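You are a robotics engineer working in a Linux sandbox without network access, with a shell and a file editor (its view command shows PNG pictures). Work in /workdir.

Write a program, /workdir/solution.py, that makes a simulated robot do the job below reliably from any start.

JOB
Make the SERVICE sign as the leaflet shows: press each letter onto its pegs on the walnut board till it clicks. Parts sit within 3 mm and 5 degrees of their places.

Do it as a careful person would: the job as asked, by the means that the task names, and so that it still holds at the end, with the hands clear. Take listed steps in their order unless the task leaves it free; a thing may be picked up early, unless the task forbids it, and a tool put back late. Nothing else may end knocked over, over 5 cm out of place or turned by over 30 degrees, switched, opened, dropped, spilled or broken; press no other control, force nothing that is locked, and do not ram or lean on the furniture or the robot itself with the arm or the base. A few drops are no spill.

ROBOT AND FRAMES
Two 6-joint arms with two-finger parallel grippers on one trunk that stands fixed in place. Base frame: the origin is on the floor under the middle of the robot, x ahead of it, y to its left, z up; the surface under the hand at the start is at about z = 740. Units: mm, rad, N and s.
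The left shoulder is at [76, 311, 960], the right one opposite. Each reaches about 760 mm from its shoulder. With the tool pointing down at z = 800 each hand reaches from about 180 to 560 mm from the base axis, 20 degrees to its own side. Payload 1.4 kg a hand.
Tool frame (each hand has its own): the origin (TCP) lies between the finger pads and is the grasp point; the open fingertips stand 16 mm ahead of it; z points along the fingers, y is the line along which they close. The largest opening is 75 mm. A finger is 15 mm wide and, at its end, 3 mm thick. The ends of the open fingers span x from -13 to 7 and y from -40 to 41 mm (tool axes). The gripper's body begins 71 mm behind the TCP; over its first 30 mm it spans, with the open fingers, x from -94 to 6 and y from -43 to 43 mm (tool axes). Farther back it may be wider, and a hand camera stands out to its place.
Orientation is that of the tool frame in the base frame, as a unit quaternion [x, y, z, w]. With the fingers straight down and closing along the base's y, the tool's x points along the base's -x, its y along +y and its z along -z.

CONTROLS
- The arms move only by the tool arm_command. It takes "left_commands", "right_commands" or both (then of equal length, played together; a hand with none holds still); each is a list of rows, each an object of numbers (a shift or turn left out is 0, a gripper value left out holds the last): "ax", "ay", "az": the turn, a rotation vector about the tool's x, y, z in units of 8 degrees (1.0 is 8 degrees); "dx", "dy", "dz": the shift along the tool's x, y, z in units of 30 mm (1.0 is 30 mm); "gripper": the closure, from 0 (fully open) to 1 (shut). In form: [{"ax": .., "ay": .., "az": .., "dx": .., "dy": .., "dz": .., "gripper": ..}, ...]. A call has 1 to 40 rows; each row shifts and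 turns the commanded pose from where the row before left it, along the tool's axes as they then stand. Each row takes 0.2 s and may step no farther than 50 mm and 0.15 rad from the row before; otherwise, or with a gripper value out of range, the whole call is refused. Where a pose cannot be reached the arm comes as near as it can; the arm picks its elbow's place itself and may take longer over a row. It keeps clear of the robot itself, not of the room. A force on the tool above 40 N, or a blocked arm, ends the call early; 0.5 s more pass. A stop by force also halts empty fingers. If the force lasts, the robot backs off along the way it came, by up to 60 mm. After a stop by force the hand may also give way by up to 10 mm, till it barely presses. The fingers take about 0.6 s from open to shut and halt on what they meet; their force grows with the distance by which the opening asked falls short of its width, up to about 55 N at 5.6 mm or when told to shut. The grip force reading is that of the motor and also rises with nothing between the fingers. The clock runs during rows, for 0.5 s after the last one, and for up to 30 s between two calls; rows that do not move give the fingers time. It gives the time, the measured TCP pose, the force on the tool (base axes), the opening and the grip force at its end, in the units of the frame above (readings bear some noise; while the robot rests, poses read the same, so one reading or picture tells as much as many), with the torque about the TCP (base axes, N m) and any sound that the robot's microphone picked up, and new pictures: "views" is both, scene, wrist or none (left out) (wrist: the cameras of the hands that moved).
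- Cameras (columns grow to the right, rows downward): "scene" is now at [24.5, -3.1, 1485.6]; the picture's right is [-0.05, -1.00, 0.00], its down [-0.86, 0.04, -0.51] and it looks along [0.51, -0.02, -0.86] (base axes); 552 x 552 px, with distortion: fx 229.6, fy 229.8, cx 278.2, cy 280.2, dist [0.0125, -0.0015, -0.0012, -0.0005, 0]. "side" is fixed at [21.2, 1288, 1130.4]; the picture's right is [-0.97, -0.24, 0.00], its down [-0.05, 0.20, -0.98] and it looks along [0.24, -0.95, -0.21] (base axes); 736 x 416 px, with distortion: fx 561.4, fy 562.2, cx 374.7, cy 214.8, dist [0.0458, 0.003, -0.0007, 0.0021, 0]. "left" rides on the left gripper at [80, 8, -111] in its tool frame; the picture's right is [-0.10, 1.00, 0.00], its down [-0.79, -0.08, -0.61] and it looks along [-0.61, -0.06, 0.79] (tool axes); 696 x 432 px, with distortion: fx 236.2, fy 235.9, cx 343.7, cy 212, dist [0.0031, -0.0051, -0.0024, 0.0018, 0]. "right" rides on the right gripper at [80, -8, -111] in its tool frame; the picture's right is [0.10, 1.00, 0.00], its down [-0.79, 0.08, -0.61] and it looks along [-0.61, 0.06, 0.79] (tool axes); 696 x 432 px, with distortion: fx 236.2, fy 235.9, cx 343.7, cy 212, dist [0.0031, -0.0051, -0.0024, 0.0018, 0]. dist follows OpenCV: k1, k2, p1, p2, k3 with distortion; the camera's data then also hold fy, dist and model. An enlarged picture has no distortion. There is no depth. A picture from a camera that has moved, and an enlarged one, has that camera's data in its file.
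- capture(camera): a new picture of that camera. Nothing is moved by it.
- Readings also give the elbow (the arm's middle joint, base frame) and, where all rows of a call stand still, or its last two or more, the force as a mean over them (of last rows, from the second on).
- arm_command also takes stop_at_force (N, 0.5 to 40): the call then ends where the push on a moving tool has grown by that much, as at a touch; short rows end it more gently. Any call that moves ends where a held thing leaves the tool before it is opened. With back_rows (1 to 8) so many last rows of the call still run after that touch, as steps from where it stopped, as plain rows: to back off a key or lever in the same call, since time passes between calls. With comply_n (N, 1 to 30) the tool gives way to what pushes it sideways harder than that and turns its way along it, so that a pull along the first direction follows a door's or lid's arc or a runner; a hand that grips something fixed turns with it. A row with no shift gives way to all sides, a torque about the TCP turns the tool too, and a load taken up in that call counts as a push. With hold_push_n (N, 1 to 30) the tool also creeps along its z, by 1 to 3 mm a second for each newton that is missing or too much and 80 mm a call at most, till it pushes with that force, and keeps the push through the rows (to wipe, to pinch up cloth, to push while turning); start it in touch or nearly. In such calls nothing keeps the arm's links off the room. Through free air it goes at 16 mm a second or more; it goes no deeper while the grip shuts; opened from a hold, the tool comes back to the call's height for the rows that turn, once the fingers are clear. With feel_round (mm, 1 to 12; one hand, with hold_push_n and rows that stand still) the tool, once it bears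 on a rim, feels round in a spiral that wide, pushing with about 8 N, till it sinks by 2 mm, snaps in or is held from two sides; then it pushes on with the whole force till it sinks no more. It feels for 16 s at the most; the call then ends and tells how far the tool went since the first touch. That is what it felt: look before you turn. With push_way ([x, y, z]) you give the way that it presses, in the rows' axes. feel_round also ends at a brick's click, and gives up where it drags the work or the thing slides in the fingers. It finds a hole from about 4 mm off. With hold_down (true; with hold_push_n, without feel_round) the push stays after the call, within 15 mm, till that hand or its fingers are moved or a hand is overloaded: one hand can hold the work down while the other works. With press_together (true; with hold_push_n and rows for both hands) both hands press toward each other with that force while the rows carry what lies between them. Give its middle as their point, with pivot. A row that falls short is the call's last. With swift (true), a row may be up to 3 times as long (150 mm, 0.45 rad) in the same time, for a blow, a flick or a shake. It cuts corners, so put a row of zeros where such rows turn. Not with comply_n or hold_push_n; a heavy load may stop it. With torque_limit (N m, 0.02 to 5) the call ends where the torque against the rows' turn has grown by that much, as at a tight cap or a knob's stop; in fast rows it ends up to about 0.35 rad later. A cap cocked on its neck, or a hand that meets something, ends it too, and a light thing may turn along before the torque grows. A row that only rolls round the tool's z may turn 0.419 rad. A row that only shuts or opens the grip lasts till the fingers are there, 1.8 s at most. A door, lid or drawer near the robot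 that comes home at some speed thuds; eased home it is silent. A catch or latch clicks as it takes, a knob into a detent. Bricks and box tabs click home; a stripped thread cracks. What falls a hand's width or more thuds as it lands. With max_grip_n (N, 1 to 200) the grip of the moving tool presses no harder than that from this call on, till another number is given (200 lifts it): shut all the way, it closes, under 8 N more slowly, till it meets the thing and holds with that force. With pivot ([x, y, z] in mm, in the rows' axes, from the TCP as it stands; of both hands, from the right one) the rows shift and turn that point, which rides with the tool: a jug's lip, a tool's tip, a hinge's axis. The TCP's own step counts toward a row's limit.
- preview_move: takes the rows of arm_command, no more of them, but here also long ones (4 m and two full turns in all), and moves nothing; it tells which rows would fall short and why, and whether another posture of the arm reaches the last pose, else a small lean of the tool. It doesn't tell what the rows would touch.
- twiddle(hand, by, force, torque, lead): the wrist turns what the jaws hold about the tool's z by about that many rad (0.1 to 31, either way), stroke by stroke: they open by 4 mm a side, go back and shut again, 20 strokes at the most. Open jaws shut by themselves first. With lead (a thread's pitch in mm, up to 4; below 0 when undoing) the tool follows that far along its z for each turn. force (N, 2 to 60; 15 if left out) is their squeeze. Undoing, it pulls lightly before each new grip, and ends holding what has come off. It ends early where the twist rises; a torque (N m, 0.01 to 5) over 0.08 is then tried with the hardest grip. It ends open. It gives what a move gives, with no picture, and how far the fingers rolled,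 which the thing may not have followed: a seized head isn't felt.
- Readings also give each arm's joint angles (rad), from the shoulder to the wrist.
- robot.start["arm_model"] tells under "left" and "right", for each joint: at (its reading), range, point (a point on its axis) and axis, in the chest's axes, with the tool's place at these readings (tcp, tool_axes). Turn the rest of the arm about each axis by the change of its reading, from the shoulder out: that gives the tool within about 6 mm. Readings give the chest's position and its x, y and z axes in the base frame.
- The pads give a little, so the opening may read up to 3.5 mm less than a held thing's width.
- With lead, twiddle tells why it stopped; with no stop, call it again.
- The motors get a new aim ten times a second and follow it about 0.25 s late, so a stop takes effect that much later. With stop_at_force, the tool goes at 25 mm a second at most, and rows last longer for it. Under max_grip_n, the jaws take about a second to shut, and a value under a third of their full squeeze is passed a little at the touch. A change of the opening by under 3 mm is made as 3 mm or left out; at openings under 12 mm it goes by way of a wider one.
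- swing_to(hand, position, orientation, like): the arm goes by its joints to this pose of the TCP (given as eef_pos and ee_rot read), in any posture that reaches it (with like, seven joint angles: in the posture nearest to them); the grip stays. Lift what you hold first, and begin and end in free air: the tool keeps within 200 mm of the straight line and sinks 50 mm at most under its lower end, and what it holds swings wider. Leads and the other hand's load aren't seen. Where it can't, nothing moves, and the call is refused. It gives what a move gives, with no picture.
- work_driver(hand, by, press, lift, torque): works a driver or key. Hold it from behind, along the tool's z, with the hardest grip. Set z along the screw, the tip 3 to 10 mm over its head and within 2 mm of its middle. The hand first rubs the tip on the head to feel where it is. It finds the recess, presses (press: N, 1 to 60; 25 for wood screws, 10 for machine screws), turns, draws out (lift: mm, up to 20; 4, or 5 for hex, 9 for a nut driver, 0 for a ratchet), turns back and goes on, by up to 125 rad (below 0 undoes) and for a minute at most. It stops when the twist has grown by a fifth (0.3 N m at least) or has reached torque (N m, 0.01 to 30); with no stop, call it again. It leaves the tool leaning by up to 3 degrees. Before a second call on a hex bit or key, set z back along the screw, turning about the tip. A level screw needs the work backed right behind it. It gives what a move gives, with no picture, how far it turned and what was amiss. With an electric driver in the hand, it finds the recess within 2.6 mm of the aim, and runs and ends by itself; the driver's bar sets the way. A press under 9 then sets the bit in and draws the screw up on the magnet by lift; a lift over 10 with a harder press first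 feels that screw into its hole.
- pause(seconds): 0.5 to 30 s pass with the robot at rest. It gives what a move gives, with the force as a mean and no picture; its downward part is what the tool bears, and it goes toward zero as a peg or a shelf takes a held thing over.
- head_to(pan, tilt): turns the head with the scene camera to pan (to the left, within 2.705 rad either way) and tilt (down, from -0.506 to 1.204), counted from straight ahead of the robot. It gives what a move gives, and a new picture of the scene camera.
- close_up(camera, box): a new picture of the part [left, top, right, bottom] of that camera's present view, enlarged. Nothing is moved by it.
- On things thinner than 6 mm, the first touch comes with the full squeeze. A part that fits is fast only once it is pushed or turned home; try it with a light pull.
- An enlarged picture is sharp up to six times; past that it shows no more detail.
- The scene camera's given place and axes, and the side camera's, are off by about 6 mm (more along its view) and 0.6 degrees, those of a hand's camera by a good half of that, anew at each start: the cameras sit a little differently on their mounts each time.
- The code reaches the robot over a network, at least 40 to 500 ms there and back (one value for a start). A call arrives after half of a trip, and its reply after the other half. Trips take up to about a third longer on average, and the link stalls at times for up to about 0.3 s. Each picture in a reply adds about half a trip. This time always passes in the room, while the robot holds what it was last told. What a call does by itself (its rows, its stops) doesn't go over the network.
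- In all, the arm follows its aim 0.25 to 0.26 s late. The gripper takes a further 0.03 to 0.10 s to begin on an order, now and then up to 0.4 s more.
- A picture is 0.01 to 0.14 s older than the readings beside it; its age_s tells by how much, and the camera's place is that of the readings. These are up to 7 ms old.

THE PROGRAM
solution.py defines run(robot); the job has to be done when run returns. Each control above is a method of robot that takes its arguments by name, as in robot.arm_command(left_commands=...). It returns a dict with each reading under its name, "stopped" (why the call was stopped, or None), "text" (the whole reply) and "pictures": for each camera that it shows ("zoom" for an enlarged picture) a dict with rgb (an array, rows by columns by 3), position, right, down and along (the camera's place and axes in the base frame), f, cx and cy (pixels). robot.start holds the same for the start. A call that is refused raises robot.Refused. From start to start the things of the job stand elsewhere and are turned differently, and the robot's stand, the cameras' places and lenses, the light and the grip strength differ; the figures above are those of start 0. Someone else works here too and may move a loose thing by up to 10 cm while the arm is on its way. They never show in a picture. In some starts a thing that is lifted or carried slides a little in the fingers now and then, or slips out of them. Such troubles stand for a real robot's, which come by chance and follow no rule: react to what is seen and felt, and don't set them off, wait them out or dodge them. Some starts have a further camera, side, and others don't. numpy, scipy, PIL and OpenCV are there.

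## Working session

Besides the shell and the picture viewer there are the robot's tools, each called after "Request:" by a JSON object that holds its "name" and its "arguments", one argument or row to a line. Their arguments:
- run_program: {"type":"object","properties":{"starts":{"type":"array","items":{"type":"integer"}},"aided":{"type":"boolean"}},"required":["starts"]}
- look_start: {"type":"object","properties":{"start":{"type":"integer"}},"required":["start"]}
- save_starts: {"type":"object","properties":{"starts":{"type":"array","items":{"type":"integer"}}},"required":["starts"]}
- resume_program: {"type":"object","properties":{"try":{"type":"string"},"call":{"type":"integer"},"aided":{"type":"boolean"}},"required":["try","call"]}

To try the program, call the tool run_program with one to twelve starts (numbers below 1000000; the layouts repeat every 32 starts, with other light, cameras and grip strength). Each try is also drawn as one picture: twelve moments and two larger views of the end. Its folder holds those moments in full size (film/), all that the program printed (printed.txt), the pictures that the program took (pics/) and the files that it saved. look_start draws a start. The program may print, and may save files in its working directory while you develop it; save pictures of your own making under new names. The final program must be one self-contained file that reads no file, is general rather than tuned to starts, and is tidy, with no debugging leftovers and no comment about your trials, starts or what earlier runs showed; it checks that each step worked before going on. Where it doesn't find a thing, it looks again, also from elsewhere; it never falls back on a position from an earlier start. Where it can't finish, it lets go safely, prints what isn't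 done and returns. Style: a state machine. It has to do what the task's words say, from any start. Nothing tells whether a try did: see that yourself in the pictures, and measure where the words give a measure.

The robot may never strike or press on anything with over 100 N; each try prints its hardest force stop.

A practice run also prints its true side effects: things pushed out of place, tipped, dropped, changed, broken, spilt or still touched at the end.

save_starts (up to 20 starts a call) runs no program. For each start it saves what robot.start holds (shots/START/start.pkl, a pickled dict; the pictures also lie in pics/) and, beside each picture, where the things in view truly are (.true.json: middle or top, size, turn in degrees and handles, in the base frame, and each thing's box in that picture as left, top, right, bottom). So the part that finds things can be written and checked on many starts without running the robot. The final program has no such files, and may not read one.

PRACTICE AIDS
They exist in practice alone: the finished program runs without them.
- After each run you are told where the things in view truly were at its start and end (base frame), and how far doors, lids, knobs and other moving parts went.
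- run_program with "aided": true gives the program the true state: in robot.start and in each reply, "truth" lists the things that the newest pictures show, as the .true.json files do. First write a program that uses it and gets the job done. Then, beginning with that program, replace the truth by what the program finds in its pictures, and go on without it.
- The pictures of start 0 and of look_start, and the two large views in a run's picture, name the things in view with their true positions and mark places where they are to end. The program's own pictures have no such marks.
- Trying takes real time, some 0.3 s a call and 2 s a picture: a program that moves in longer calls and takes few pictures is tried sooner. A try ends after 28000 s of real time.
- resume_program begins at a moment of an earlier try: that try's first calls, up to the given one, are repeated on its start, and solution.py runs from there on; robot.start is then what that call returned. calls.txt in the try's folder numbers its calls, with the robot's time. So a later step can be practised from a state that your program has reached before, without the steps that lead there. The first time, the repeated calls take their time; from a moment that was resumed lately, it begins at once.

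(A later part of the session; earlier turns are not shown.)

```bash
cd /workdir; cat src/p7*
```

```text
# ---------------------------------------------------------------- planning

HOVER = 55.0       # height over a grip from which the hand looks, and at which letters travel
WITHDRAW = 30.0    # how far the fingers draw back from a letter that they let sink over
PITCHES = (-24, -12, 0, 10, 20, 28, 35, 42, 48)
STEEP_PITCHES = (-32, 52, 56)
TURN_OVER = (-28, 44)
SAG, SLIDE = 8.0, 14.0  # how far a travelling tool may hang below its way, and a letter below its hold
ARCHES = sorted(((out, 0, up) for up in (0, 12, 25, 40, 60, 85, 120) for out in (0, -30, 30, -70, 70, 120)),
                key=lambda arch: np.hypot(0.6 * arch[0], arch[2]))


@dataclass(frozen=True)
class Grip:
    """Where the fingers meet a letter, in its frame, and the direction in which they close.

    Only a snug grip serves to put the letter on its pegs. In a rough one it may turn as the fingers shut.
    A pinch takes it by its face and its back.
    """
    x: float
    y: float
    degrees: float
    width: float
    style: str = 'snug'
    gap: float = 9.0

    @property
    def opening(self):
        return min(self.width + 2 * self.gap, OPEN)

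    @property
    def cost(self):
        return {'snug': 0, 'tight': 1.5, 'pinch': 2, 'rough': 2 + self.width / 100}[self.style]

    def tool(self, thickness, flipped, pitch):
        """The tool's pose in the letter's frame, with the fingers leaning away from the camera by pitch."""
        lean = about(1, -radians(pitch)) @ DOWN
        x, z = np.meshgrid(np.linspace(0, 1, 12), np.linspace(-14, 16, 31))
        pad = np.stack([6 - x * (11.3 + 0.86 * (16 - z)), 0 * x, z], -1).reshape(-1, 3) @ lean.T
        floor = min(np.interp(pitch, (48, 56), (3, 10)), thickness - 7)
        height = floor - thickness - pad[:, 2].min()
        touching = pad[pad[:, 2] + height < 0, 0]
        heading = pose(about(2, radians(self.degrees - 90 + 180 * flipped)), (self.x, self.y, 0))
        return heading @ pose(lean, (-touching.mean(), 0, height))


GRIPS = {
    'S': [Grip(-0.3, 15, 32, 46), Grip(0.3, -15, 32, 46), Grip(0, 0, 90, 72, 'tight')],
    'E': [Grip(-2, 0, 0, 40), Grip(0, 0, 90, 72, 'tight')],
    'R': [Grip(-0.8, 13, 0, 47.4), Grip(-16, 0, 90, 72, 'tight')],
    'V': [Grip(16.8, 24, -14.7, 14, gap=4.5), Grip(-16.8, 24, 14.7, 14, gap=4.5)],
    'I': [Grip(0, 0, 0, 14), Grip(0, 0, 90, 72, 'tight')],
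    'C': [Grip(-17.5, 0, 0, 14), Grip(0, 0, 90, 71.6, 'tight')],
    'lying I': [Grip(0, 0, 0, 19), Grip(0, 0, 90, 72, 'tight')],
}
GRIPS |= {f'back of {name}': [replace(one, x=-one.x, degrees=-one.degrees) for one in GRIPS[name]] for name in 'SR'}

# Where the fingertips press a letter home: (x, y, directions of the line between them, their opening).
ANY_WAY = range(0, 180, 15)
PRESSES = {'S': (0, 0, ANY_WAY, 0), 'E': (-1, 0, ANY_WAY, 0), 'R': (-10, -3, ANY_WAY, 0), 'V': (0, 13, [0], 25),
           'I': (0, 0, ANY_WAY, 0), 'C': (-8.75, -14.5, [114, 121, 128], 31)}


def rough_grips(shape):
    """Grips right across a letter, from all sides, wherever its two walls are fairly square to the fingers."""
    for degrees in range(0, 180, 8):
        heading = about(2, radians(degrees))
        rim = shape.rim.moved(pose(heading.T))
        for along in range(-28, 29, 7):
            apart = np.abs(rim.points[:, 1] - along)
            walls, band = rim[apart < 4], rim.points[apart < 13, 0]
            order = np.argsort(walls.points[:, 0])
            if len(order) < 4 or np.ptp(band) > 65:
                continue
            if min(-walls.normals[order[:2], 0].max(), walls.normals[order[-2:], 0].min()) > 0.81:
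                x, y, _ = heading @ ((band.min() + band.max()) / 2, along, 0)
                yield Grip(x, y, degrees, np.ptp(band), 'rough', 7)


@dataclass
class Hold:
    """A way to hold a letter: the tool's pose in the letter's frame."""
    arm: Arm
    grip: Grip
    flipped: bool
    pitch: float
    tool: np.ndarray

    @property
    def effort(self):
        return 1 + self.grip.cost + (self.pitch / 60) ** 2


@dataclass
class Leg:
    """One pick of a letter; it ends on the table at `stage` or, without one, on the board or turned over."""
    letter: Letter
    hold: Hold
    stage: np.ndarray
    cost: float


def hand_points(side, opening):
    """Points on the hand in the tool's frame, each with the room that it needs."""
    fingers = np.vstack(finger_corners(opening))
    body = [(x, y, z) for x, z in ((-60, -42), (-94, -60), (6, -60), (-94, -100), (6, -100), (-94, -140))
            for y in (-45, -15, 15, 45)]
    camera = [(x, 8 * SIDES[side] + y, z) for x, z in ((64, -103), (86, -103), (99, -117), (80, -131))
              for y in (-22, 0, 22)]
    return np.vstack([fingers, body, camera]), np.r_[[2.0] * len(fingers), [7.0] * len(body), [4.0] * len(camera)]


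class Room:
    """Boxes that the arms keep clear of."""

    def __init__(self, boxes):
        self.backs = inverse(np.array([frame for frame, _ in boxes]))
        self.halves = np.array([half for _, half in boxes])

    def gaps(self, points):
        local = np.einsum('bij,...j->...bi', self.backs[:, :3, :3], points) + self.backs[:, :3, 3]
        beyond = np.abs(local) - self.halves
        return (np.linalg.norm(np.maximum(beyond, 0), axis=-1) + np.minimum(beyond.max(-1), 0)).min(-1)

    def clearance(self, arm, tools, opening, load=np.zeros((0, 3))):
        """For each tool pose, the least spare room round the arm, the hand and points of its load."""
        points, needs = hand_points(arm.side, opening)
        hand = apply(tools, np.vstack([points, load]))
        hand = np.minimum(self.gaps(hand), hand[..., 2] - TABLE_Z) - np.r_[needs, [3.0] * len(load)]
        q = arm.joints_for(tools)[0]
        as_read = Room([STAND]).gaps(apply(arm.kin.forward(q), points)) - needs - 7
        elbow, joint, link = arm.kin.chain(q + arm.errors[:6])
        wrist = apply(link, np.array([(0, 0, 0), (-50, 0, -10), (-100, 0, 0)]))
        limbs = np.concatenate([wrist, np.stack([joint, (joint + elbow) / 2], -2)], -2)
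        limbs = self.gaps(apply(arm.stand(arm.errors), limbs)) - 48
        return np.concatenate([hand, as_read, limbs], -1).min(-1)

    def admits(self, arm, tools, opening, hover, slack=0.0):
        """Whether the hand is clear of everything at these poses and on its way straight up from them."""
        way = np.array([raised(tools, height) for height in np.linspace(0, hover, 5)])
        return self.clearance(arm, way, opening).min() > -slack


def reach_cost(arm, tools, hover):
    room = np.minimum(arm.joints_for(tools)[1], arm.joints_for(raised(tools, hover))[1])
    return np.where(room > 3, 0.8 * np.exp(-np.abs(room) / 10) + 8 * np.exp(-np.abs(room) / 3), np.inf)


class Planner:
    """Finds the cheapest chain of picks that brings a letter to its place, or turns it over."""

    def __init__(self, arms, room, letter, goal, failures):
        """goal is the letter's frame when it is home; failures are the holds that did not work on it."""
        self.arms, self.room, self.letter, self.failures = arms, room, letter, failures
        self.goal = None if letter.turned else goal
        self.rolls = letter.turned and letter.name == 'I'  # it is turned over where it lies
        self.holds = self.holds_with(GRIPS[letter.kind], PITCHES + STEEP_PITCHES * (letter.turned and not self.rolls))

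    def holds_with(self, grips, pitches):
        thickness = self.letter.shape.thickness
        return [Hold(arm, grip, flipped, pitch, grip.tool(thickness, flipped, pitch))
                for grip in grips for flipped in (False, True) for pitch in pitches for arm in self.arms]

    def effort(self, hold):
        alike = [one for one in self.failures if (one.arm, one.grip) == (hold.arm, hold.grip)]
        return hold.effort + sum(0.3 + 0.7 * (one.pitch == hold.pitch) for one in alike)

    def add_rough_holds(self):
        """For a letter that is hard to get at: add the best few rough holds that fit it where it lies."""
        grips = [*GRIPS[self.letter.kind], *rough_grips(self.letter.shape)]
        holds = self.holds_with(grips, PITCHES + STEEP_PITCHES)
        tools = self.letter.frame @ np.array([hold.tool for hold in holds])
        reach = {arm: reach_cost(arm, tools, HOVER) for arm in self.arms}
        costs = np.array([reach[hold.arm][k] + self.effort(hold) for k, hold in enumerate(holds)])
        best = (holds[k] for k in np.argsort(costs) if np.isfinite(costs[k]))
        self.holds += islice((hold for hold in best if self.is_clear(hold, self.letter.frame)), 12)

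    def sweep(self, hold, last):
        """The tool's poses in the letter's frame that a pick with this hold takes in."""
        if last and self.rolls:
            return np.array([hold.grip.tool(self.letter.shape.thickness, hold.flipped, pitch) for pitch in TURN_OVER])
        return hold.tool[None]

    def is_clear(self, hold, frame, last=False):
        return self.room.admits(hold.arm, frame @ self.sweep(hold, last), hold.grip.opening, HOVER)

    def ending(self, hold):
        """What it costs to do the last pick with this hold."""
        if self.rolls:
            return 0 if hold.grip.style == 'tight' and hold.pitch == 20 else np.inf
        if self.goal is None:
            return 0 if hold.pitch == max(STEEP_PITCHES) else np.inf
        tool = self.goal @ hold.tool
        if hold.grip.style != 'snug' or not self.room.admits(hold.arm, tool, hold.grip.width + 8, 30):
            return np.inf
        return reach_cost(hold.arm, tool, 30) + (hold.pitch / 26) ** 4

    def costs(self, frames, last, usable):
        table = np.full((len(frames), len(self.holds)), np.inf)
        for k in np.flatnonzero(usable):
            hold = self.holds[k]
            table[:, k] = reach_cost(hold.arm, frames[:, None] @ self.sweep(hold, last), HOVER).max(1)
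        return table

    def first_leg(self, stages, stage_costs):
        """The first pick of the best chain, or None; stages are frames at which the letter may be set down."""
        ending = np.array([self.ending(hold) for hold in self.holds])
        effort = np.array([self.effort(hold) for hold in self.holds])
        frames = np.concatenate([self.letter.frame[None], stages])
        final = self.costs(frames, True, np.isfinite(ending)) + ending + effort
        if self.rolls and self.letter.middle[2] > TABLE_Z + self.letter.shape.thickness + 4:
            final[0] = np.inf
        reach = self.costs(frames, False, np.ones(len(self.holds)))
        for _ in range(1500):
            chain, cost = self.cheapest(final, reach, effort, np.r_[np.inf, stage_costs])
            if not np.isfinite(cost):
                break
            blocked = [(i, k, last) for i, k, last in chain if not self.is_clear(self.holds[k], frames[i], last)]
            if not blocked:
                return Leg(self.letter, self.holds[chain[0][1]], frames[chain[1][0]] if chain[1:] else None, cost)
            for i, k, last in blocked:
                (final if last else reach)[i, k] = np.inf
        return None

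    @staticmethod
    def cheapest(final, reach, effort, parking):
        """The best chain of up to three picks, as (frame, hold, whether last) at each pick and set-down."""
        levels = [(final, None)]
        for _ in range(2):
            onward = reach + (levels[-1][0].min(1) + parking)[:, None]
            levels.append((reach + onward.min(0) + effort, onward.argmin(0)))
        best = int(np.argmin([table[0].min() for table, _ in levels]))
        chain, at = [], 0
        for table, stage in levels[best::-1]:
            k = table[at].argmin()
            chain.append((at, k, stage is None))
            if stage is not None:
                at = stage[k]
                chain.append((at, k, False))
        return chain, levels[best][0][0].min()


def plan_pinch(arms, room, letter, failures):
    """The leg that takes a letter which stands on its edge by the top of its face and back; None if none does."""
    shape, up = letter.shape, unit(letter.frame[2, :3] * (1, 1, 0))
    points = shape.solid[np.isclose(shape.solid[:, 2], -shape.half[2])]
    points = points[np.linalg.norm(points[:, None, :2] - shape.rim.points[:, :2], axis=-1).min(1) > 5]
    point = points[np.argmax(points @ up - 0.3 * np.abs(np.cross(points, up)[:, 2]))]
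    grip, legs = Grip(*point[:2], 0, shape.thickness, 'pinch', 11), []
    for arm, side, pitch in product(arms, (1, -1), PITCHES):
        axes = np.array([np.cross(up, side * UP), side * UP, -up]).T
        hold = Hold(arm, grip, side < 0, pitch, pose(axes @ about(1, -radians(pitch)), point) @ shift(z=-8))
        tool, failed = letter.frame @ hold.tool, sum((one.arm, one.pitch) == (arm, pitch) for one in failures)
        if room.admits(arm, tool, grip.opening, HOVER):
            legs.append(Leg(letter, hold, None, reach_cost(arm, tool, HOVER) + hold.effort + failed))
    return min((leg for leg in legs if np.isfinite(leg.cost)), key=lambda leg: leg.cost, default=None)


def plan_tip(arm, room, letter, opening, spots, gaps):
    """The tool's pose, low over one of these spots, in which the held letter will sink onto its back when let go."""
    leans = np.array([about(1, -radians(pitch)) @ about(0, radians(lean)) @ DOWN
                      for pitch in range(-64, 49, 4) for lean in range(-48, 49, 12)])
    tilts = np.arccos((leans @ arm.held[:3, :3])[:, 2, 2] * (-1 if letter.face_down else 1))
    points, needs = hand_points(arm.side, opening)
    options = []
    for lean, tilt in zip(leans[tilts < 1.2], tilts[tilts < 1.2]):
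        foot = -(apply(arm.held, letter.shape.solid) @ lean[2]).min()
        height = max(foot + 3, (needs + 3 - points @ lean[2]).max())
        turns = about(2, radians(np.arange(0, 360, 15))) @ lean
        tools = pose(turns, spots[:, None] - turns @ arm.held[:3, 3] * (1, 1, 0) + height * UP)
        costs = reach_cost(arm, tools, HOVER) + reach_cost(arm, tools @ shift(z=-WITHDRAW), HOVER)
        costs += np.linalg.norm(tools - arm.tool, axis=(2, 3)) / 500 + 4 * np.exp(-gaps / 50)[:, None]
        costs += (height - foot) / 20 + 2 * max(tilt, 0.7)
        options += [(costs.flat[k], tools.reshape(-1, 4, 4)[k]) for k in np.argsort(costs, None)[:60]]
    for cost, tool in sorted(options, key=lambda option: option[0])[:500]:
        if np.isfinite(cost) and room.admits(arm, tool, opening, HOVER):
            return tool
    raise Setback(f'the {arm.side} hand cannot bring the face of the {letter.name} up')


def fingertip(heading, pitch):
    """The tool's pose with the lowest point of its shut fingers at the origin, and that point of the tool."""
    tip = np.array([np.clip(pitch, -5.3, 6), 0, 16])
    return pose(about(2, heading) @ about(1, -radians(pitch)) @ DOWN) @ shift(*-tip), tip


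def bearing(arm, point):
    return np.arctan2(*(point - arm.kin.base)[1::-1])


def vantage(arms, room, letter):
    """The arm, and the pose of its tool, whose camera best sees a letter's face or back."""
    point, options = letter.centre, []
    for arm, back, swing, pitch in product(arms, (0, 30, 60, 100), (0, -0.7, 0.7, -1.4, 1.4), (0, 20, 35, 48)):
        tool = pose(about(2, bearing(arm, point) + swing), point) @ shift(-back, 0, 85) @ fingertip(0, pitch)[0]
        slant = 1 - abs(unit((tool @ arm.mount)[:3, 3] - point) @ letter.frame[:3, 2])
        options.append((reach_cost(arm, tool, 0) + back / 80 + abs(swing) / 5 + pitch / 100 + 4 * slant ** 2, arm, tool))
    for cost, arm, tool in sorted(options, key=lambda option: option[0]):
        if np.isfinite(cost) and room.clearance(arm, tool, OPEN) > 5:
            return arm, tool
    raise Setback('no hand gets near enough to look')


def plan_drag(arms, room, letter, spots):
    """How to hook the shut fingertips behind a wall of a letter and draw it towards one of these spots.
    Returns the arm, the tool's pose in the letter's frame, and the way."""
    shape, to_letter = letter.shape, letter.frame[:3, :3].T
    grid = lattice(np.arange(-45, 46, 1.5), np.arange(-54, 55, 1.5)).reshape(-1, 3) - (0, 0, 7)
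    outline = apply(letter.frame, shape.rim.points[::3] - (0, 0, 3))
    finger = np.array([(x, y, z) for x in (-6, 0, 6.5) for y in (-4, 4) for z in (17, 13, 9)])
    ways = (spots - letter.middle) * (1, 1, 0)
    options = []
    for way in sorted(ways[np.linalg.norm(ways, axis=1) > 50], key=np.linalg.norm)[:12]:
        way = unit(way) * min(np.linalg.norm(way), 80)
        if room.gaps(outline + np.linspace(0, way, 10)[:, None]).min() < min(room.gaps(outline).min() - 1, 3):
            continue
        ahead = about(2, np.array([-0.5, 0, 0.5])) @ to_letter @ unit(way)
        rays = shape.covers(grid[:, None, None] + ahead[:, None] * np.arange(4, 26, 2.0)[:, None])
        caught = rays.any(2).all(1) & ~rays[:, :, 0].any(1) & ~shape.covers(grid)
        points = grid[caught]
        slack = np.abs(np.cross(ahead[1], points)[:, 2]) / 30 + rays[caught, 1].argmax(1) / 20
        for arm, swing, pitch in product(arms, (0, -0.35, 0.35), (0, 20, 35, 48, 54, 57.5)):
            tool = fingertip(bearing(arm, letter.middle) + swing, pitch)[0]
            low = apply(tool, finger)
            fits = ~shape.covers(points[:, None] + low[low[:, 2] < 4] @ to_letter.T).any(1)
            tools = pose(position=apply(letter.frame, points[fits])) @ tool
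            costs = reach_cost(arm, tools, HOVER) + reach_cost(arm, shift(*way) @ tools, HOVER) + slack[fits]
            if fits.any():
                far = np.exp((np.linalg.norm((letter.middle + way - arm.kin.base)[:2]) - 640) / 30)
                options.append((costs.min() + far + pitch / 100, arm, tools[costs.argmin()], way))
    for cost, arm, tool, way in sorted(options, key=lambda option: option[0]):
        if np.isfinite(cost) and room.admits(arm, pose(position=np.linspace(0, way, 5)) @ tool, 0, HOVER):
            return arm, inverse(letter.frame) @ tool, way
    raise Setback(f'no hand can get at the {letter.kind}')


def press_pose(arm, room, frame, kind):
    """The tool's pose for pressing the letter at this frame, the point of it that touches, and the opening."""
    x, y, directions, opening = PRESSES[kind]
    options = []
    for degrees in (one + flip for one in directions for flip in (-90, 90)):
        for pitch in PITCHES:
            tool, tip = fingertip(radians(degrees), pitch)
            tool = frame @ shift(x, y) @ tool
            strain = np.linalg.norm(arm.give(arm.joints_for(tool)[0], tip)[3:])
            options.append((reach_cost(arm, tool, 20) + 150 * strain + 0.4 * distance(arm.tool, tool)[1], tool, tip))
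    for cost, tool, tip in sorted(options, key=lambda option: option[0]):
        if np.isfinite(cost) and room.clearance(arm, raised(tool, 6), opening) > 0:
            return tool, tip, opening
    raise Setback(f'the {arm.side} hand cannot reach the {kind} to press it')


def free_path(arm, room, target, opening, load):
    """Tool poses from here to the target: straight in the joints, or arched up and out to clear things."""
    start, end = arm.joints_for(arm.tool)[0], arm.joints_for(target)[0]

    def way(phases, arch):
        straight = arm.tool_at(start + np.outer(1 - np.cos(phases), end - start) / 2, arm.errors)
        return pose(position=np.outer(np.sin(phases), arch)) @ straight

    def spare(arch):
        tools = way(phases, arch)
        gap = np.minimum(*(room.clearance(arm, raised(tools, -sag), opening, load) for sag in (0, SAG)))
        from_ends = np.linalg.norm(tools[:, None, :3, 3] - tools[[0, -1], :3, 3], axis=-1)
        wanted = np.minimum((gap[[0, -1]] - 1.5 + 0.15 * np.maximum(from_ends - 10, 0)).min(1), 8)
        play = arm.joints_for(tools)[1]
        return min((gap - wanted).min(), 5 * (play.min() - min(play[0] - 0.5, play[-1] - 0.5, 3)))

    phases, best, best_spare = np.linspace(0, np.pi, 61), None, -np.inf
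    for arch in ARCHES:
        if best_spare < 0 and (now := spare(arch)) > best_spare:
            best, best_spare = arch, now
    tools = way(phases, best)
    steps = np.array([distance(a, b) for a, b in zip(tools, tools[1:])]) / (44, 0.13)
    turns = np.abs(np.diff(arm.joints_for(tools)[0][:, :3], axis=0)) / 0.13
    rows = np.r_[0, np.cumsum(np.c_[steps, turns].max(1) + 1e-6)]
    note('   arch', best, round(best_spare, 1))
    return way(np.interp(rows[-1] * eased(int(1.7 * rows[-1]) + 2), rows, phases), best)
```

```bash
cd /workdir; sed -n 1,330p src/p8*
```

```text
# ---------------------------------------------------------------- the job

def note(*a):
    pass


ON_TABLE = (1e3, 1e3, 0.3, 0.003, 0.003, 10)


class Job:
    """The state machine. Each state does one step, checks it and returns the next state."""
    MOST_VISITS = 24  # to any one state, for any one place
    MOST_DOUBTS = 3   # times that the work goes back to an earlier place

    def __init__(self, robot):
        self.robot, self.sounds = robot, set()
        self.arms = [Arm(robot, side, self.sounds) for side in SIDES]
        self.board = self.head_mount = self.leaflet = self.spots = None
        self.letters = []   # the loose ones
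        self.filled = set()  # the places that have a letter on their pegs
        self.place = 0      # the place being worked on; the letters before it are fast
        self.arm = self.letter = self.leg = self.pitches = None
        self.visits, self.failures = Counter(), []
        self.calibrated = self.searched = False
        self.firm_presses = self.retreats = self.doubts = 0

    def step(self, state):
        self.visits[state.__name__] += 1
        if self.visits[state.__name__] > self.MOST_VISITS:
            state = self.finish
        try:
            return state()
        except (Setback, self.robot.Refused) as trouble:
            print(f'{state.__name__}: {trouble}')
            return None if state == self.finish else self.recover

    def go_to_place(self, index):
        self.sounds.discard('snap')
        self.place, self.visits, self.failures, self.firm_presses = index, Counter(), [], 0

    # -- what the states know

    @property
    def goal(self):
        return self.board @ seat(self.place)

    @property
    def seated(self):
        return [Letter(WORD[i], self.board @ seat(i)) for i in sorted(self.filled)]

    @property
    def lacking(self):
        """The names of the sign's letters that have not been found."""
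        return list(Counter(WORD) - Counter(one.name for one in self.others(None)))

    def others(self, letter):
        return [one for one in self.letters + self.seated if one is not letter]

    def room(self, without=None):
        boxes = [STAND] + [letter.box for letter in self.others(without)]
        if self.board is not None:
            boxes += [(self.board @ shift(*middle), half) for middle, half in BOARD_BOXES]
        return Room(boxes + [self.leaflet] if self.leaflet else boxes)

    def off_board(self, frame):
        """How far this frame's origin is outside the board's outline."""
        return (np.abs((inverse(self.board) @ frame)[:2, 3]) - BOARD_HALF[:2]).max()

    def on_pegs(self):
        turns = (0, np.pi) if self.letter.kind in SYMMETRIC else (0,)
        steps = (offset(self.goal, self.letter.frame @ pose(about(2, angle))) for angle in turns)
        return not self.letter.turned and any(
            np.hypot(*step[:2]) < 2.5 and step[2] < CATCH + 2.5 and np.linalg.norm(step[3:]) < 0.07 for step in steps)

    def can_take(self, tool, opening, hover):
        """Whether the working hand can get to this pose from above."""
        clear = self.room(self.letter).admits(self.arm, tool, opening, hover, 1.5)
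        return clear and self.arm.joints_for(np.array([tool, raised(tool, hover)]))[1].min() > 1.5

    def free_spots(self, letter):
        """Points of the table that have room for the letter, and how much."""
        gaps = self.room(letter).gaps(self.spots + 14 * UP)
        return self.spots[gaps > 56], gaps[gaps > 56]

    def stages(self, letter):
        """Frames at which the letter could be set down, and a cost for each."""
        spots, gaps = self.free_spots(letter)
        spots = spots + letter.shape.thickness * UP
        detour = np.linalg.norm(spots - (letter.middle + self.goal[:3, 3]) / 2, axis=1)
        edge = np.exp((250 - spots[:, 0]) / 30) + np.exp((np.abs(spots[:, 1]) - 600) / 60)
        costs = 0.5 * np.exp((56 - gaps) / 20) + detour / 2500 + 0.4 * edge
        yaws = radians(np.arange(0, 360, 22.5))
        return pose(about(2, yaws), spots[:, None]).reshape(-1, 4, 4), np.repeat(costs, len(yaws))

    def legs(self, letter, rough):
        """Ways to begin with the letter, None for those that lead nowhere; rough grips are a last resort."""
        room = self.room(letter)
        pinch = tilt_of(letter.frame) > 0.9 and plan_pinch(self.arms, room, letter, self.failures)
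        if pinch:
            yield pinch
            return
        for angle in (0, np.pi) if letter.kind in SYMMETRIC else (0,):
            variant = replace(letter, frame=letter.frame @ pose(about(2, angle)))
            planner = Planner(self.arms, room, variant, self.goal, self.failures)
            if rough:
                planner.add_rough_holds()
            yield planner.first_leg(*self.stages(letter))

    def grounded(self, tool):
        """This pose of the tool, at the height where the held letter or a fingertip meets the table."""
        letter = apply(tool @ self.arm.held, self.letter.shape.corners)
        fingers = apply(tool, np.vstack(finger_corners(self.arm.opening)))
        return raised(tool, TABLE_Z - min(letter[:, 2].min(), fingers[:, 2].min() - 1))

    # -- moves that the states share

    def travel(self, arm, target, opening=None):
        """Move a hand through free air, with the letter if it holds one."""
        if arm.adrift:
            arm.anchor()
        carrying = arm.held is not None
        load = np.zeros((0, 3))
        if carrying:
            corners = self.letter.shape.corners
            load = apply(arm.held, np.vstack([corners, corners - (0, 0, SLIDE)]))
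        room = self.room(self.letter if carrying else None)
        path = free_path(arm, room, target, max(opening or 0, arm.opening), load)
        note('travel', arm.side, target[:3, 3], len(path))
        arm.follow(arm.reading_for(path), opening)
        arm.settle(target, 4, 2)

    def park(self, arms):
        for arm in arms:
            if distance(arm.tool, arm.home)[0] > 40:
                self.travel(arm, arm.home, OPEN)

    def bring(self, arm, target):
        """Make this the working hand, and bring it there open, with the other one out of the way."""
        self.arm = arm
        self.park([other for other in self.arms if other is not arm])
        self.travel(arm, target, OPEN)

    def let_go(self, opening, height):
        self.arm.held = None
        self.arm.grip(opening)
        self.arm.move(raised(self.arm.tool, height), stride=12)

    # -- looks that the states share

    def head_views(self, pan):
        """The head camera's picture of the table, and close-ups of its left, middle and right."""
        whole = View(self.robot.head_to(pan=pan, tilt=1.05)['pictures']['scene'])
        corners = lattice([170, 830], [-660, 660]).reshape(-1, 3) + (0, 0, TABLE_Z)
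        pixels = whole.pixels(apply(inverse(whole.pose), corners))
        low, high = pixels.min(0), pixels.max(0)
        size = max(high[1] - low[1], (high[0] - low[0] + 80) / 3)
        top, views = (low[1] + high[1] - size) / 2, [whole]
        for left in np.linspace(low[0], high[0] - size, 3):
            box = np.clip([left, top, left + size, top + size], 0, np.tile(whole.size, 2)).astype(int)
            views.append(View(self.robot.close_up(camera='scene', box=box.tolist())['pictures']['zoom']))
        if self.board is None:
            self.board, self.head_mount = measure_board(views)
        for view in views:
            view.pose = view.pose @ self.head_mount
        return views

    def all_views(self):
        """The head camera's pictures of the table, and then each hand camera's from several places."""
        self.park(self.arms)
        yield self.head_views(0.0)
        for arm, (x, y) in product(self.arms, ((290, 110), (300, 440), (480, 450), (490, 130))):
            point = np.array([x, SIDES[arm.side] * y, TABLE_Z + 130])
            target = pose(about(2, bearing(arm, point)) @ about(1, (290 - x) / 700) @ DOWN, point)
            if arm.joints_for(target)[1] > 5 and self.room().clearance(arm, target, OPEN) > 5:
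                self.bring(arm, target)
                yield [arm.picture()]

    def flat_letters(self, views):
        """The letters that lie flat on the table in these pictures, and spare ones that may be covered now."""
        chart = Chart([view.without(self.seated) for view in views], *AREA, TABLE_Z + 19)
        letters = [one for one in find_letters(chart) if self.off_board(one.frame) > 5]
        for letter in letters:
            letter.frame = level(letter.frame, TABLE_Z + letter.shape.thickness)
        return letters + [one for one in self.letters if one.name not in WORD + [new.name for new in letters]]

    def guesses(self, views):
        """Lacking letters that these pictures seem to show, each with the letter that it was taken for, if any."""
        chart = Chart(views, *AREA, TABLE_Z + 25)
        blobs = Chart([view.without(self.others(None)) for view in views], *AREA, TABLE_Z + 25).blobs()
        blobs = blobs[(self.room().gaps(blobs + 30 * UP) > 0) & (blobs[:, 0] < 780)][:5]
        note('blobs', blobs[:, :2].tolist())
        for point, mistaken in [(blob, None) for blob in blobs] + [(one.centre, one) for one in self.letters]:
            for name in self.lacking:
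                if chart.seen[chart.cell(point)] and not (mistaken and name in (mistaken.name, 'I')):
                    guess = find_tumbled(chart.view_at(point), point, name, self.others(mistaken))
                    if guess:
                        yield guess, mistaken

    def examine(self, guess, mistaken):
        """Look closely at a letter that may lie any way up. If it is there, it replaces the mistaken one."""
        note('GUESS', guess.kind, guess.centre, guess.frame[:3, 2], mistaken and mistaken.kind)
        self.bring(*vantage(self.arms, self.room(), guess))
        view = self.arm.picture(guess.centre + np.array(list(product((-55, 55), repeat=3))), 0)
        letter = find_tumbled(view, guess.centre, guess.name, self.others(mistaken))
        if letter:
            self.letter, self.letters = letter, [one for one in self.letters if one is not mistaken] + [letter]
            letter.face_down = lies_face_down(self.sight_letter(8), letter)
            note('EXAMINED', letter.kind, letter.centre, letter.frame[:3, 2], letter.face_down)
        return letter is not None

    def sight_board(self, arm, view, slack, most=np.inf):
        """Measure the board in a hand camera's picture, which tells where that hand truly is.
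        A hand that seems more than most (mm) off its readings may still be swinging."""
        result = track_board(view, inverse(view.pose) @ self.board, self.filled, slack)
        note('board', round(result.share, 2), offset(self.board, view.pose @ result.frame) * DEG)
        if result.share < 0.5 or distance(view.pose, self.board @ inverse(result.frame))[0] > most:
            return False
        arm.learn(result, self.board, np.r_[[0.05] * 3, [1e-4] * 3])
        view.pose = arm.tool @ arm.mount
        return True

    def picture_round(self, frame):
        """A close-up of the letter at this frame; on the board, with a good stretch of that too."""
        corners = apply(frame, self.letter.shape.corners)
        if self.off_board(frame) > 5:
            return self.arm.picture(corners, 26)
        along = (inverse(self.board) @ frame)[0, 3]
        stretch = apply(self.board, lattice((along - 75, along + 75), (-60, 60)).reshape(-1, 3))
        return self.arm.picture(np.vstack([corners, stretch]), 6)

    def sight_letter(self, slack):
        """Measure the letter, which should lie within slack (mm) of where it is believed to; returns the picture."""
        arm, letter = self.arm, self.letter
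        view = self.picture_round(letter.frame)
        found = find_again(view.without(self.others(letter)), letter, slack)
        if found is None:
            raise Setback(f'the {letter.kind} is not where it was')
        letter.kind, result = found
        letter.frame = view.pose @ result.frame
        flat = level(letter.frame, TABLE_Z + letter.shape.thickness)
        if tilt_of(letter.frame) < 0.1 and abs(letter.middle[2] - flat[2, 3]) < 12 and self.off_board(flat) > 5:
            letter.frame = level(arm.learn(result, flat, ON_TABLE), flat[2, 3])
            view.pose = arm.tool @ arm.mount
        elif self.off_board(flat) < 5:
            view.hide(apply(result.frame, letter.shape.corners))
            self.sight_board(arm, view, 8)
            letter.frame = view.pose @ result.frame
        return view

    def sight_held(self):
        """Measure how the letter sits in the fingers. Returns the picture with the letter masked, or None."""
        arm, shape = self.arm, self.letter.shape
        view = self.picture_round(arm.tool @ arm.held)
        expected, heading = inverse(arm.mount) @ arm.held, about(2, radians(self.leg.hold.grip.degrees))
        for steps in (grid_steps((3, 1), (4, 1), (6, 2), yaw=(0.06, 0.03)),
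                      grid_steps((4, 2), (18, 2), (18, 3), roll=(0.56, 0.08), yaw=(0.1, 0.1)),
                      grid_steps((14, 2), (14, 2), (4, 4), yaw=(0.7, 0.05))):
            steps = (steps.reshape(-1, 3) @ heading.T).reshape(-1, 6)
            result = track_letter(view, expected, shape.edges, steps, (5, 8, 8, 0.2, 0.2, 0.2))
            note('held', round(result.share, 2), round(STENCILS.likeness(view, result.frame, self.letter.kind), 2), offset(expected, result.frame) * DEG)
            if result.share > 0.7:
                arm.held = arm.mount @ result.frame
                view.hide(apply(result.frame, shape.corners))
                return view
        return None

    def sight_both(self, slack):
        """Measure the held letter against the board, in one picture."""
        for slack, most in ((slack, slack), (16, np.inf)):
            view = self.sight_held()
            if view is not None and self.sight_board(self.arm, view, slack, most):
                note('  letter vs home', offset(self.goal, self.arm.tool @ self.arm.held) * DEG)
                return
            self.arm.wait(1.5)
        raise Setback(f'the {self.letter.kind} and the board are not both seen')

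    # -- the states

    def survey(self):
        """With the arms out of the way, map the table with the head camera."""
        self.park(self.arms)
        views = self.head_views(0.0 if self.board is not None else 0.2 * (self.visits['survey'] % 3 - 1))
        self.letters, self.searched = self.flat_letters(views), False
        chart = Chart(views, *AREA, TABLE_Z)
        self.leaflet = self.leaflet or find_leaflet(chart)
        self.spots = find_spots(chart, self.letters)
        note('survey', self.board[:3, 3], [(one.kind, one.middle.round().tolist()) for one in self.letters])
        return self.choose if self.calibrated else self.calibrate

    def calibrate(self):
        """Let each hand look at its fingers and, from three sides, at the board."""
        for arm in self.arms:
            side, slack, fingers_found = SIDES[arm.side], 30, False
            for back, y, heading, pitch in ((95, 230, -15, 0), (105, 90, 30, 15), (15, 170, -70, 5)):
                lean = about(2, radians(side * heading)) @ about(1, -radians(pitch)) @ DOWN
                target = pose(lean, (self.board[0, 3] - back, side * y, BOARD_Z + 110))
                if arm.joints_for(target)[1] > 5:
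                    self.travel(arm, target, OPEN)
                    fingers_found = fingers_found or arm.find_fingers()
                    slack = 12 if self.sight_board(arm, arm.picture(), slack) else slack
            note('errors', fingers_found, arm.mount[:3, 3], np.degrees(arm.errors[:6]), arm.errors[6:9], np.degrees(arm.errors[9:12]))
            if slack > 12:
                raise Setback(f'the {arm.side} hand does not see the board')
            self.park([arm])
        self.calibrated = True
        return self.choose

    def search(self):
        """Look for the letters that the head camera has not found lying flat on the table."""
        self.searched = True
        for views in self.all_views():
            for guess, mistaken in self.guesses(views):
                if self.examine(guess, mistaken) and not self.lacking:
                    return self.choose
        return self.choose

    def choose(self):
        """Choose the letter for the next place, and how to pick it up."""
        if 'pop' in self.sounds and self.doubts < self.MOST_DOUBTS:
            print('A letter came loose; going over them all again.')
            self.sounds.discard('pop')
            self.doubts += 1
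            self.go_to_place(0)
        if self.place == len(PLACES):
            return self.review
        if self.lacking and not self.searched:
            return self.search
        if self.place in self.filled:
            return self.revisit
        letters = [one for one in self.letters if one.name == WORD[self.place]]
```

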